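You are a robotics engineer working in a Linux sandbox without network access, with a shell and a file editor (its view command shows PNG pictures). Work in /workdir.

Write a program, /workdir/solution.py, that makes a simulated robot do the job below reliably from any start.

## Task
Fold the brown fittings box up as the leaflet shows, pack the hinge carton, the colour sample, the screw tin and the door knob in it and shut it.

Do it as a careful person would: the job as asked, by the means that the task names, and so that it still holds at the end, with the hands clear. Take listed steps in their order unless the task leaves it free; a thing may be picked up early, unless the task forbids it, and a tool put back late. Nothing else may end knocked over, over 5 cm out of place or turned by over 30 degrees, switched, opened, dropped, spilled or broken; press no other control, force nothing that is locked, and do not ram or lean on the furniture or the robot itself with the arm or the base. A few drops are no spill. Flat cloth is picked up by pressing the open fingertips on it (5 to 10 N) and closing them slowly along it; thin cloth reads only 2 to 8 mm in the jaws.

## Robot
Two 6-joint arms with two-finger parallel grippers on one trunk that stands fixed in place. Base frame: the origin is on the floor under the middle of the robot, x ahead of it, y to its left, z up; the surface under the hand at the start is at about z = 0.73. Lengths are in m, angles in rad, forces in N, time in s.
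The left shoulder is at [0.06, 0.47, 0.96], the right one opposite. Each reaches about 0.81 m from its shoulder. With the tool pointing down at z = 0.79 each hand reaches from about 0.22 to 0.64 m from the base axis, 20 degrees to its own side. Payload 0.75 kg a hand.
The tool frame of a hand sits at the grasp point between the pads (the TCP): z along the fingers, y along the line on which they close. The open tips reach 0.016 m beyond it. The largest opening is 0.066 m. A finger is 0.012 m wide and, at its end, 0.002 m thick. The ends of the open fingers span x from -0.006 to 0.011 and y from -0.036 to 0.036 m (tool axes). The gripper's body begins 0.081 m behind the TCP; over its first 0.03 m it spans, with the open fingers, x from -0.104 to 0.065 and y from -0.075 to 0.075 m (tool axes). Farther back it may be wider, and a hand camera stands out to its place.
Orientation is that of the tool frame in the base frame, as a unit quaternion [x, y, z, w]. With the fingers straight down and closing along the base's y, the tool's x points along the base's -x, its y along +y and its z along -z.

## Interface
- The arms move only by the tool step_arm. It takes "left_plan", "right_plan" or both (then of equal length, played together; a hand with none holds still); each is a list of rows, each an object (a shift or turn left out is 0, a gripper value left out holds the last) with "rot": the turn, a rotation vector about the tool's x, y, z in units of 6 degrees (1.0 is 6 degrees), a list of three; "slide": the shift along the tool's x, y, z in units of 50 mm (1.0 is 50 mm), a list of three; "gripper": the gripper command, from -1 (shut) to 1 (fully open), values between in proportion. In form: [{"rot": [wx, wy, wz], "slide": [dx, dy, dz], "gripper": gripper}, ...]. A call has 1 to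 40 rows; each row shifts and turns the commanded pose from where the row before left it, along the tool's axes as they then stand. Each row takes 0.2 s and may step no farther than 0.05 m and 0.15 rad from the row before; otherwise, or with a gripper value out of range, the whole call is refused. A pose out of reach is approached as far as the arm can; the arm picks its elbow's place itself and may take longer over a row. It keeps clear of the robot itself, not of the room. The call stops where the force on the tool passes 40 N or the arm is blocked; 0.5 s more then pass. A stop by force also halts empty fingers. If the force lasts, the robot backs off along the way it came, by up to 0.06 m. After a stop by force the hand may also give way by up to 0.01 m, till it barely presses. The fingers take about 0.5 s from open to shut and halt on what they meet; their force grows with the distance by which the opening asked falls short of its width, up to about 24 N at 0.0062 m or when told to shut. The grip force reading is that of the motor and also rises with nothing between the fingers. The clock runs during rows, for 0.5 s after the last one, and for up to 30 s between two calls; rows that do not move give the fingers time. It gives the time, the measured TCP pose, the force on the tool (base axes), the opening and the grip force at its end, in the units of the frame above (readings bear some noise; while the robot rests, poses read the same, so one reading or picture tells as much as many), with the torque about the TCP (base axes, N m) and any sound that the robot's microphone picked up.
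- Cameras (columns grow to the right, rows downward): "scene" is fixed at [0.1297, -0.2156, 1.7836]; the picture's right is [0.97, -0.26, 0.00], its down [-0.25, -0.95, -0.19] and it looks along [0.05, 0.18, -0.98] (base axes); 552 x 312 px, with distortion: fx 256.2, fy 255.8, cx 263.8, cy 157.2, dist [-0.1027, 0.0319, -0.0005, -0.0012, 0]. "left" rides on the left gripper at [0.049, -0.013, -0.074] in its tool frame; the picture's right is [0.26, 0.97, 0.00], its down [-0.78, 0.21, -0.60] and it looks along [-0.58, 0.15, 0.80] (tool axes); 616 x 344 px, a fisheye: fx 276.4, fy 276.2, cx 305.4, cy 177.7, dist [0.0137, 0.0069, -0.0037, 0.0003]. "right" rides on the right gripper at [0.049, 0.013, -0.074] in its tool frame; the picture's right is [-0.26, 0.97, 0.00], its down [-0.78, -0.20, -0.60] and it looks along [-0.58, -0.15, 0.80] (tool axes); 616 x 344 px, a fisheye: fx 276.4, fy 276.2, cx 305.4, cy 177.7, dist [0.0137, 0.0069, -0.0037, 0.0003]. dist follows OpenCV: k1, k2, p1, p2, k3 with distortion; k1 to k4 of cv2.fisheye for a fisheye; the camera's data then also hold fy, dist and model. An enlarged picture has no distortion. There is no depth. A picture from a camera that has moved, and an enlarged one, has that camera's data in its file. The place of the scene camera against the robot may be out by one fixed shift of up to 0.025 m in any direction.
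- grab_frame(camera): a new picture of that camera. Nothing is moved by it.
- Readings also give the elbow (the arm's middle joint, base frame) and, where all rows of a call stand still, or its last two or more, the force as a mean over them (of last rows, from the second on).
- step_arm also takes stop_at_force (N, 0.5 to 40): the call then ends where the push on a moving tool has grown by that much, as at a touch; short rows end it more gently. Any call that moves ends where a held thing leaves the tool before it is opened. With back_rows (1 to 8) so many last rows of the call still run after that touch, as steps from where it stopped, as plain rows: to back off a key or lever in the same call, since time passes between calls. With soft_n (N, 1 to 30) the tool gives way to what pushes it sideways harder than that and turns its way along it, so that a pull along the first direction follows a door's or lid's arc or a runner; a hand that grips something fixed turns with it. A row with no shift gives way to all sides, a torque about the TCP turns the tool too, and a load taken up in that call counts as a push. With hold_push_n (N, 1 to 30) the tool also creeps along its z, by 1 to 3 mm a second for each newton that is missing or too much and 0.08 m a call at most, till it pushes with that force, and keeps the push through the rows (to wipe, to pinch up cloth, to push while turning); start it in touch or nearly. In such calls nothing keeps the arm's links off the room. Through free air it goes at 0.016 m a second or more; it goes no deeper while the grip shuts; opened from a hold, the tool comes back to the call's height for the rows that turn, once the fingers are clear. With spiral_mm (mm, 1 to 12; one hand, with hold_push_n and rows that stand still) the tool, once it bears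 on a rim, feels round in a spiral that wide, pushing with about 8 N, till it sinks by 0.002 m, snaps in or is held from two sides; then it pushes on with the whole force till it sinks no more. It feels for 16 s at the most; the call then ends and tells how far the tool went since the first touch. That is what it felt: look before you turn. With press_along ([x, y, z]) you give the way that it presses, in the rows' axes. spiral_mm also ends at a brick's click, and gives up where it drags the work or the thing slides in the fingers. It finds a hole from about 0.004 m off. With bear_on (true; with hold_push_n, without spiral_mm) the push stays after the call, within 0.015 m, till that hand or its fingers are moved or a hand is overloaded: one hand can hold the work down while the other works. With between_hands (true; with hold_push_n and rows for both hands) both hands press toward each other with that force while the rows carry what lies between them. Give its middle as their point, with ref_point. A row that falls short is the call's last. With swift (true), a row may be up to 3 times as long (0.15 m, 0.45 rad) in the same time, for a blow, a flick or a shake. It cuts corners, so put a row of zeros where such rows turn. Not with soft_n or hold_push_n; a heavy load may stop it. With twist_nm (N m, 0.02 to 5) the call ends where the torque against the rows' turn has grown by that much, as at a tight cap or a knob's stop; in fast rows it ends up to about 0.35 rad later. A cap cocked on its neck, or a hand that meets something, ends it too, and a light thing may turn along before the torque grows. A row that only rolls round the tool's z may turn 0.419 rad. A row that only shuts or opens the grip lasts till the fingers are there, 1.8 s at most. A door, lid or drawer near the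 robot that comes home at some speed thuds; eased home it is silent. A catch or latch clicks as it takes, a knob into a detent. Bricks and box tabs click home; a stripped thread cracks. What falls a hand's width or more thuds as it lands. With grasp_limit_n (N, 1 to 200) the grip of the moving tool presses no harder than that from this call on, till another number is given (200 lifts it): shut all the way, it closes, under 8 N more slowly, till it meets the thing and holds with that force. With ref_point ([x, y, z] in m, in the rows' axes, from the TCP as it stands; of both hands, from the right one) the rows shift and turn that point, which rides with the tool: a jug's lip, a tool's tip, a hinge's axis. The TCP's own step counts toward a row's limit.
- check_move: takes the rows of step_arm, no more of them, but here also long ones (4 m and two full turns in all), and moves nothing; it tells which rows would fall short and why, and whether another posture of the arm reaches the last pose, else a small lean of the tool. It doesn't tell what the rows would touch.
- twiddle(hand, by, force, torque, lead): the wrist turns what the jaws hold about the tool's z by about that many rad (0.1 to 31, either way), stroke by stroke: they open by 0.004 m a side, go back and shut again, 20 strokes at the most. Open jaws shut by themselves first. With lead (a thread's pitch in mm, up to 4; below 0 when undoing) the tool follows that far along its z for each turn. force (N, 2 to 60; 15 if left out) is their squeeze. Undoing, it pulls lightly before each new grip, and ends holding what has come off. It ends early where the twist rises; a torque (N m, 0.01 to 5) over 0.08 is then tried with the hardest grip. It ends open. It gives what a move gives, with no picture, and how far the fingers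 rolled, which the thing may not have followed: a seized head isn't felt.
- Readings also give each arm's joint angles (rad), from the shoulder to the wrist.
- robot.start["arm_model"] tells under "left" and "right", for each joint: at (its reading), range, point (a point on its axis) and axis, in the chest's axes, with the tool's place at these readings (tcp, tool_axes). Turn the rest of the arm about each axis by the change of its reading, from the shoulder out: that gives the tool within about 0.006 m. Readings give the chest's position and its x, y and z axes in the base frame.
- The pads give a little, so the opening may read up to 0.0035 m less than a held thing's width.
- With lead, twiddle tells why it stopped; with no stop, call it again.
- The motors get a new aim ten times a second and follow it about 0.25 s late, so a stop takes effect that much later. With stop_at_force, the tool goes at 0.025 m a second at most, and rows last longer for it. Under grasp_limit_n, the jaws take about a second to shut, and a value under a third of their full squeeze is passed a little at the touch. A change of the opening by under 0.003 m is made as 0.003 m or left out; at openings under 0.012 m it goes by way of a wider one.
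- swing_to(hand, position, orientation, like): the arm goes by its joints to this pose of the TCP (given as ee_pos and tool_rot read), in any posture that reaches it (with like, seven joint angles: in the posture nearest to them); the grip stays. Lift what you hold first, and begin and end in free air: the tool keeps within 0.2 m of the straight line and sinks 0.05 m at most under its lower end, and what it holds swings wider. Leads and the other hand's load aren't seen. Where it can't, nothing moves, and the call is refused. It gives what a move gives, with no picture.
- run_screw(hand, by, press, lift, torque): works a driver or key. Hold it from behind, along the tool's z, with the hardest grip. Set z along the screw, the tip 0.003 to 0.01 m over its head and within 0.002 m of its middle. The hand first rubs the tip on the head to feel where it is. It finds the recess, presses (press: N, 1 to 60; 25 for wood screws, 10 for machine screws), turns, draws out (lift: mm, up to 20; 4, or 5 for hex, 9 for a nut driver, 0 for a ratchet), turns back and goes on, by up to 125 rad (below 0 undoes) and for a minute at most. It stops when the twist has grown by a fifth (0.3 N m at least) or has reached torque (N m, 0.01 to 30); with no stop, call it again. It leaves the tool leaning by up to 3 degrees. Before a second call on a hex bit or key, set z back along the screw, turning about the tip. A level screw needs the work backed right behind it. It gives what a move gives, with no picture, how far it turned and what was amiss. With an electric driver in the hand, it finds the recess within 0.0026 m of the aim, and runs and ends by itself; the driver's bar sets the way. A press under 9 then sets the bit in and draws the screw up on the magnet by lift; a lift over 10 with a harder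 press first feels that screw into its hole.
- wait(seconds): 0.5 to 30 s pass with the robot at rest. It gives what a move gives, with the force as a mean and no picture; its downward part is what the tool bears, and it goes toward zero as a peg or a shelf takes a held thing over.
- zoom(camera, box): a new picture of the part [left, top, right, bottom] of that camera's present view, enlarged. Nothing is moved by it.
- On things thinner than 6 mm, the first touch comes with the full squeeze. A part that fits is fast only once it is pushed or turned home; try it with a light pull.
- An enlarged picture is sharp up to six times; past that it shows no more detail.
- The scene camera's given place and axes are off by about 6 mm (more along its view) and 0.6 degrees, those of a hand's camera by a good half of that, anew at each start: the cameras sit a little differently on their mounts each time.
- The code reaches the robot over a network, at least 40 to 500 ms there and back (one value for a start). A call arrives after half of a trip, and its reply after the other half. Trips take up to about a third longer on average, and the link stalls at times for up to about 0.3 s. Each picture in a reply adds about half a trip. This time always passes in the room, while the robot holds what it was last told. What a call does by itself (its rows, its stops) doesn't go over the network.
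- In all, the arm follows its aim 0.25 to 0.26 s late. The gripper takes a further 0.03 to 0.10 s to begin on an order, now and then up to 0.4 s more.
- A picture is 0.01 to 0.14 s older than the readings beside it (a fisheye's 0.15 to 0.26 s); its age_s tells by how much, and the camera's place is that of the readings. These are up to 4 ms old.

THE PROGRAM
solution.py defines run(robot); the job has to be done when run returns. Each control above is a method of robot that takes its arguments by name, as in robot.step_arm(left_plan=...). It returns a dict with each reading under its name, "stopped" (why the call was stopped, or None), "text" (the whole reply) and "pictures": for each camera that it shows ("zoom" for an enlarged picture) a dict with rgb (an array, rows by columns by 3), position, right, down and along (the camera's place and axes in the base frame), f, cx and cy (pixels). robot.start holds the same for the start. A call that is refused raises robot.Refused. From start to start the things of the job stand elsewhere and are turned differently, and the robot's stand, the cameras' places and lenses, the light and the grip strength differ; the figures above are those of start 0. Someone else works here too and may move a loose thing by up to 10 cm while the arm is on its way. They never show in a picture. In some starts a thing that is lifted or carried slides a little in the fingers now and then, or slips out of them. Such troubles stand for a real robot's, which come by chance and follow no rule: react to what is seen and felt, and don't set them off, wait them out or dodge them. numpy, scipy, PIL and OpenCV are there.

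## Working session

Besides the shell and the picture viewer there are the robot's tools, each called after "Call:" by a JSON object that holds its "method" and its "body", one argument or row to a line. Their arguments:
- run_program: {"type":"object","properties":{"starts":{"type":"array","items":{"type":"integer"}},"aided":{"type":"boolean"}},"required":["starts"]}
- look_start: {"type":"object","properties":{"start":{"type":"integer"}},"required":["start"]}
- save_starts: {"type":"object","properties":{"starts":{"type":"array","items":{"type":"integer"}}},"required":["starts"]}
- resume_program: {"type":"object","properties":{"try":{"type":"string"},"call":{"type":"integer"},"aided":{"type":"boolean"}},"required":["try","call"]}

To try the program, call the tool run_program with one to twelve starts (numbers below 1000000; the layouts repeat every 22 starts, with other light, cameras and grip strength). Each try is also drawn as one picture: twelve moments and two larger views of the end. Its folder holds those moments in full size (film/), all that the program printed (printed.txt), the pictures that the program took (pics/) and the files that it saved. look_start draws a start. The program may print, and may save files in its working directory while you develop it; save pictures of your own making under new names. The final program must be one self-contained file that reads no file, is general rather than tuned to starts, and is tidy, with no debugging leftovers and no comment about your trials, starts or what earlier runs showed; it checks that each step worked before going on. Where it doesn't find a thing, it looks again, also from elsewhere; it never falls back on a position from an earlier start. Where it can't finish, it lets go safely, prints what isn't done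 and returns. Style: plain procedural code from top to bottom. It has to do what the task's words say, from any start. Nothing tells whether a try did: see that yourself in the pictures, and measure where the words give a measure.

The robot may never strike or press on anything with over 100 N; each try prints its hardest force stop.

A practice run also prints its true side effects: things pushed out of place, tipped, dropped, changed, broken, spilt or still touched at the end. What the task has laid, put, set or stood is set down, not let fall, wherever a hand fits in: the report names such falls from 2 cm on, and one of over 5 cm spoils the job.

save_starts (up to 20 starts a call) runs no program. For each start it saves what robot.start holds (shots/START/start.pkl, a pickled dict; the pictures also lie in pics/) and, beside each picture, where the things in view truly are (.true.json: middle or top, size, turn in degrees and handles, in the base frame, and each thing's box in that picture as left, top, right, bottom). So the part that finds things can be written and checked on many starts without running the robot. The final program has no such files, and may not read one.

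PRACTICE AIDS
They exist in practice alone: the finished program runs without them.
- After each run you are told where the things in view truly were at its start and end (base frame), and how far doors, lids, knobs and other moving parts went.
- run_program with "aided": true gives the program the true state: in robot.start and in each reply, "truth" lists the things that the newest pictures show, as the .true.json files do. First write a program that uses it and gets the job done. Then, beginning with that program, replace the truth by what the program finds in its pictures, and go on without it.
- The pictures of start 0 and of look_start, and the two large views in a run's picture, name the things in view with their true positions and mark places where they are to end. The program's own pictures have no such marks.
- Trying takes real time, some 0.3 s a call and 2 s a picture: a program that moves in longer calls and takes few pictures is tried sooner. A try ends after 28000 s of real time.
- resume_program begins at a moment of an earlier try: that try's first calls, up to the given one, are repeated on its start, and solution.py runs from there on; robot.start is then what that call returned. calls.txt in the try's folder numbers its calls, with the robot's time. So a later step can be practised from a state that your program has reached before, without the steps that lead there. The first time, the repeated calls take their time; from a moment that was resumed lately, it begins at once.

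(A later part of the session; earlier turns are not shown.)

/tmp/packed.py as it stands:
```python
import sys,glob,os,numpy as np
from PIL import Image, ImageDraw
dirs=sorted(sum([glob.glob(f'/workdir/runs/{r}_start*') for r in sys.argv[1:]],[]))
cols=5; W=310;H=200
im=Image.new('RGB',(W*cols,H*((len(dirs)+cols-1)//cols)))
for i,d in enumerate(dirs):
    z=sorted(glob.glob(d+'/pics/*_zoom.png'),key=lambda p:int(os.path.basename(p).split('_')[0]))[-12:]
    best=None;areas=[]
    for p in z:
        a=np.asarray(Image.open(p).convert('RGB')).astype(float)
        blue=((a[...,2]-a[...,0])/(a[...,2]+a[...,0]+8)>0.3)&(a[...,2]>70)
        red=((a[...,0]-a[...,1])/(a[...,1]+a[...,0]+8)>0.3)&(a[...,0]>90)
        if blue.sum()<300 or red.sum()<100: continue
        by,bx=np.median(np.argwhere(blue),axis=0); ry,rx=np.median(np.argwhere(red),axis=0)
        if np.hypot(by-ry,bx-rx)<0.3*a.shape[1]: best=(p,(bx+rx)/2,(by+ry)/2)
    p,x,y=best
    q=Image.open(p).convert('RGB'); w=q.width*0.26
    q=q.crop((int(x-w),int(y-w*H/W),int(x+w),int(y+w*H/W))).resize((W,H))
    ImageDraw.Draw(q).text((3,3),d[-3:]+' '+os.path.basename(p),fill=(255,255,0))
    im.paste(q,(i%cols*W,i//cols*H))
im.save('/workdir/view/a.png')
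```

```bash
cd /workdir && cmp solution.py /tmp/clean_107.py && cmp solution.py runs/107_start232/solution.py && echo same; for d in runs/107_start*; do echo "== $d $(cat $d/printed.txt | tr '\n' '|')"; done; python3 /tmp/packed.py 107; for s in 232 245; do ls runs/107_start$s/pics | grep png | sort -n | awk -F_ '($1>44 && $1<200)||$1>740' | sed 's/.png//' | tr '\n' ' '; echo; echo; done; ls runs/107_start233/pics | grep png | sort -n | tail -32 | sed 's/.png//' | tr '\n' ' '
```

```text
same
== runs/107_start232 the colour sample is not where it was; looking again|a move was stopped: stopped in row 5 (right hand): the held thing left the tool; the commanded pose is now the measured one; looking again|
== runs/107_start233 the lid does not come over; looking again|
== runs/107_start234 
== runs/107_start235 
== runs/107_start236 
== runs/107_start237 
== runs/107_start238 
== runs/107_start239 
== runs/107_start240 
== runs/107_start241 
== runs/107_start245 the hinge carton is not where it was; looking again|
== runs/107_start248 
045_right 049_zoom 052_zoom 053_zoom 057_zoom 061_left 064_left 068_left 096_left 102_zoom 103_left 104_right 119_zoom 122_left 123_right 127_zoom 128_left 129_right 144_zoom 147_left 148_right 152_zoom 153_left 154_right 175_zoom 176_left 767_right 772_zoom 776_left 777_right 780_right 783_right 792_zoom 795_right 800_right 803_right 821_zoom 824_right 829_right 832_right 857_right 862_zoom 866_left 867_right 870_left 873_left 900_left 905_zoom 908_left 909_right 912_left 915_left 945_left 950_zoom 953_left 954_right 957_zoom 958_left 959_right 978_zoom 981_left 982_right 986_zoom 987_left 988_right 999_zoom 1000_left 1001_right 1025_zoom 1028_left 1029_right 

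045_right 049_zoom 052_zoom 053_zoom 057_zoom 061_right 064_right 068_right 101_right 107_zoom 110_left 114_left 117_left 143_left 149_zoom 150_left 151_right 166_zoom 169_left 170_right 174_zoom 175_left 176_right 190_zoom 194_left 195_right 198_zoom 199_left 746_zoom 749_left 750_right 753_right 756_right 765_zoom 768_right 774_right 777_right 804_right 811_zoom 814_left 815_right 818_right 822_right 847_right 852_zoom 855_left 856_right 859_left 862_left 882_left 887_zoom 890_left 891_right 894_left 897_left 926_left 931_zoom 935_left 936_right 939_zoom 940_left 941_right 952_zoom 953_left 954_right 975_zoom 978_left 979_right 

910_left 911_right 914_left 917_left 939_left 944_zoom 947_left 948_right 951_zoom 952_left 953_right 964_zoom 965_left 966_right 975_zoom 979_left 980_right 983_zoom 984_left 985_right 1004_zoom 1007_left 1008_right 1011_zoom 1012_left 1013_right 1024_zoom 1025_left 1026_right 1047_zoom 1050_left 1051_right 
```

View /workdir/view/a.png

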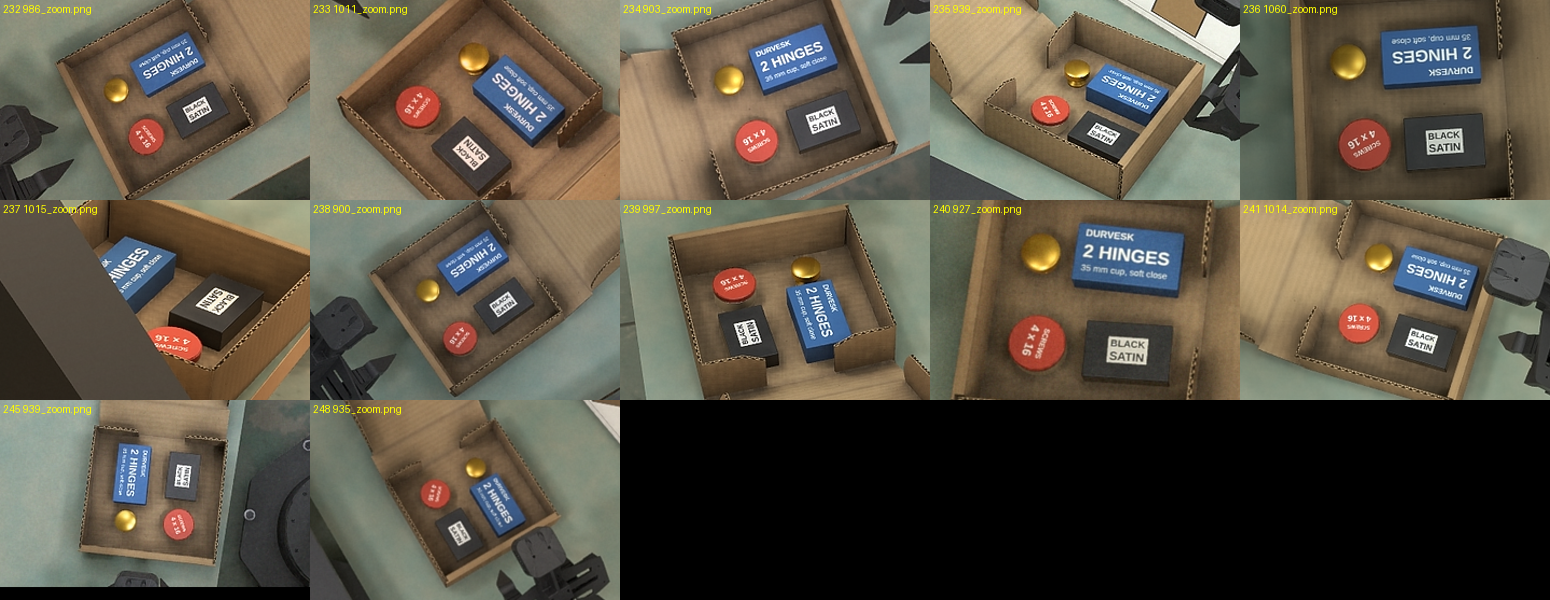

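```bash
cd /workdir && ls runs/107_start237/pics | grep png | sort -n | tail -22 | tr '\n' ' ' && python3 - <<'E'
from PIL import Image, ImageDraw
import glob,os
def num(p): return int(os.path.basename(p).split('_')[0])
l=[os.path.basename(p)[:-4] for p in sorted(glob.glob('runs/107_start237/pics/*left.png'),key=num) if 960<num(p)<1020][-4:]
rows=[('232',['780_right','783_right','792_zoom','821_zoom']),('245',['753_right','756_right','765_zoom','774_right']),('233',['951_zoom','964_zoom','975_zoom','1047_zoom']),('237',l)]
W,H=385,230
im=Image.new('RGB',(W*4,H*4))
for r,(s,ns) in enumerate(rows):
    for c,n in enumerate(ns):
        p=Image.open(f'runs/107_start{s}/pics/{n}.png').convert('RGB'); p.thumbnail((W,H)); ImageDraw.Draw(p).text((3,3),s+' '+n,fill=(255,255,0)); im.paste(p,(c*W,r*H))
im.save('view/a.png')
E
```

```text
941_right.png 944_left.png 947_left.png 978_left.png 983_zoom.png 987_left.png 988_right.png 991_zoom.png 992_left.png 993_right.png 1008_zoom.png 1011_left.png 1012_right.png 1015_zoom.png 1016_left.png 1017_right.png 1028_zoom.png 1029_left.png 1030_right.png 1051_zoom.png 1054_left.png 1055_right.png 
```

View /workdir/view/a.png

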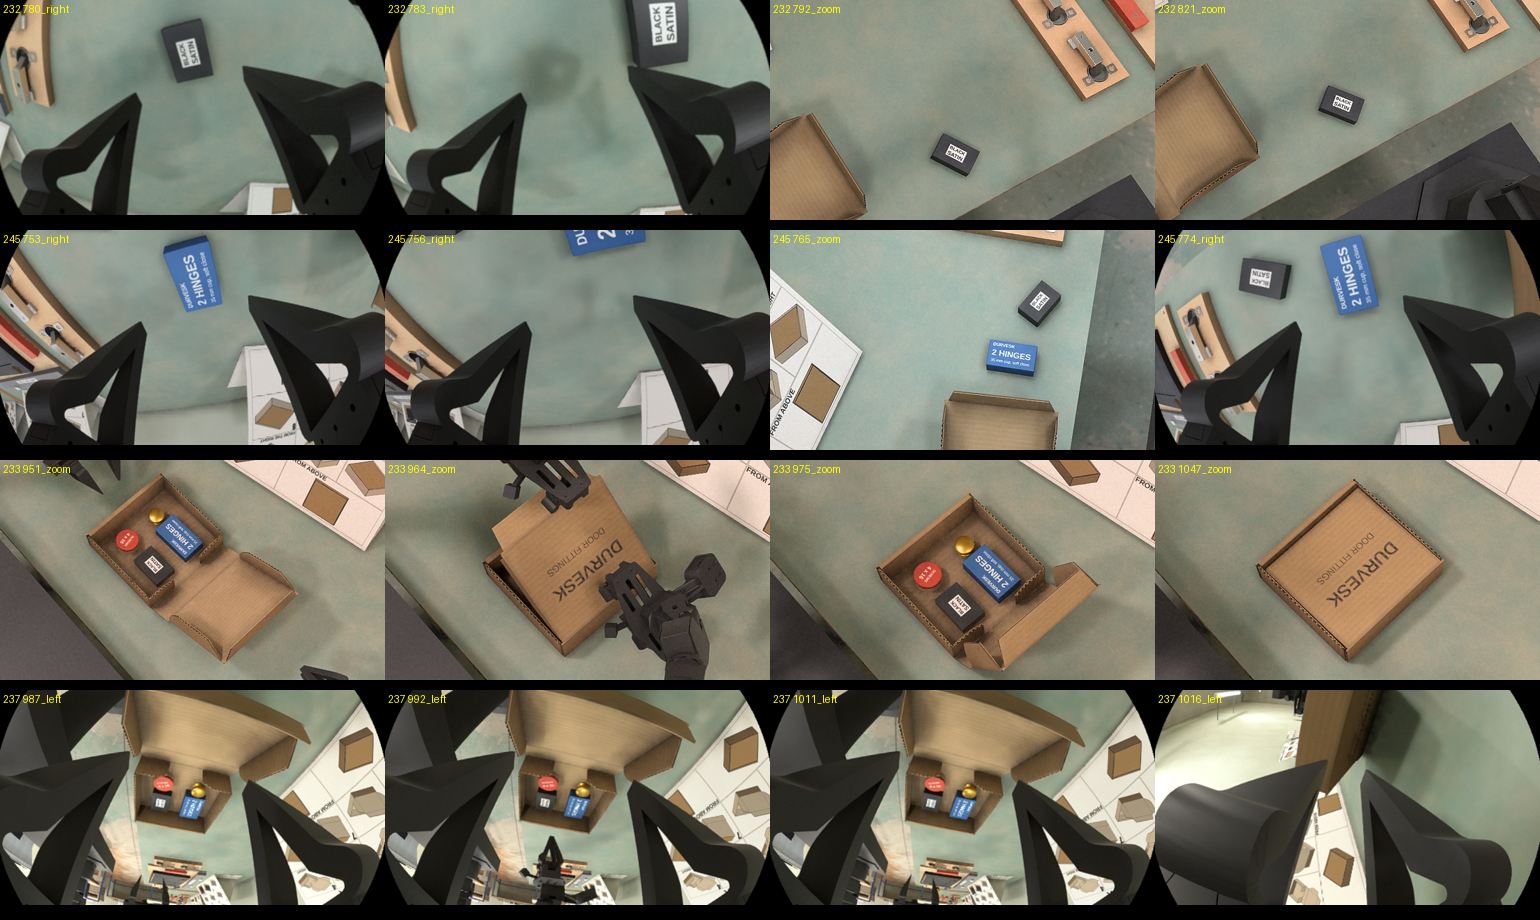

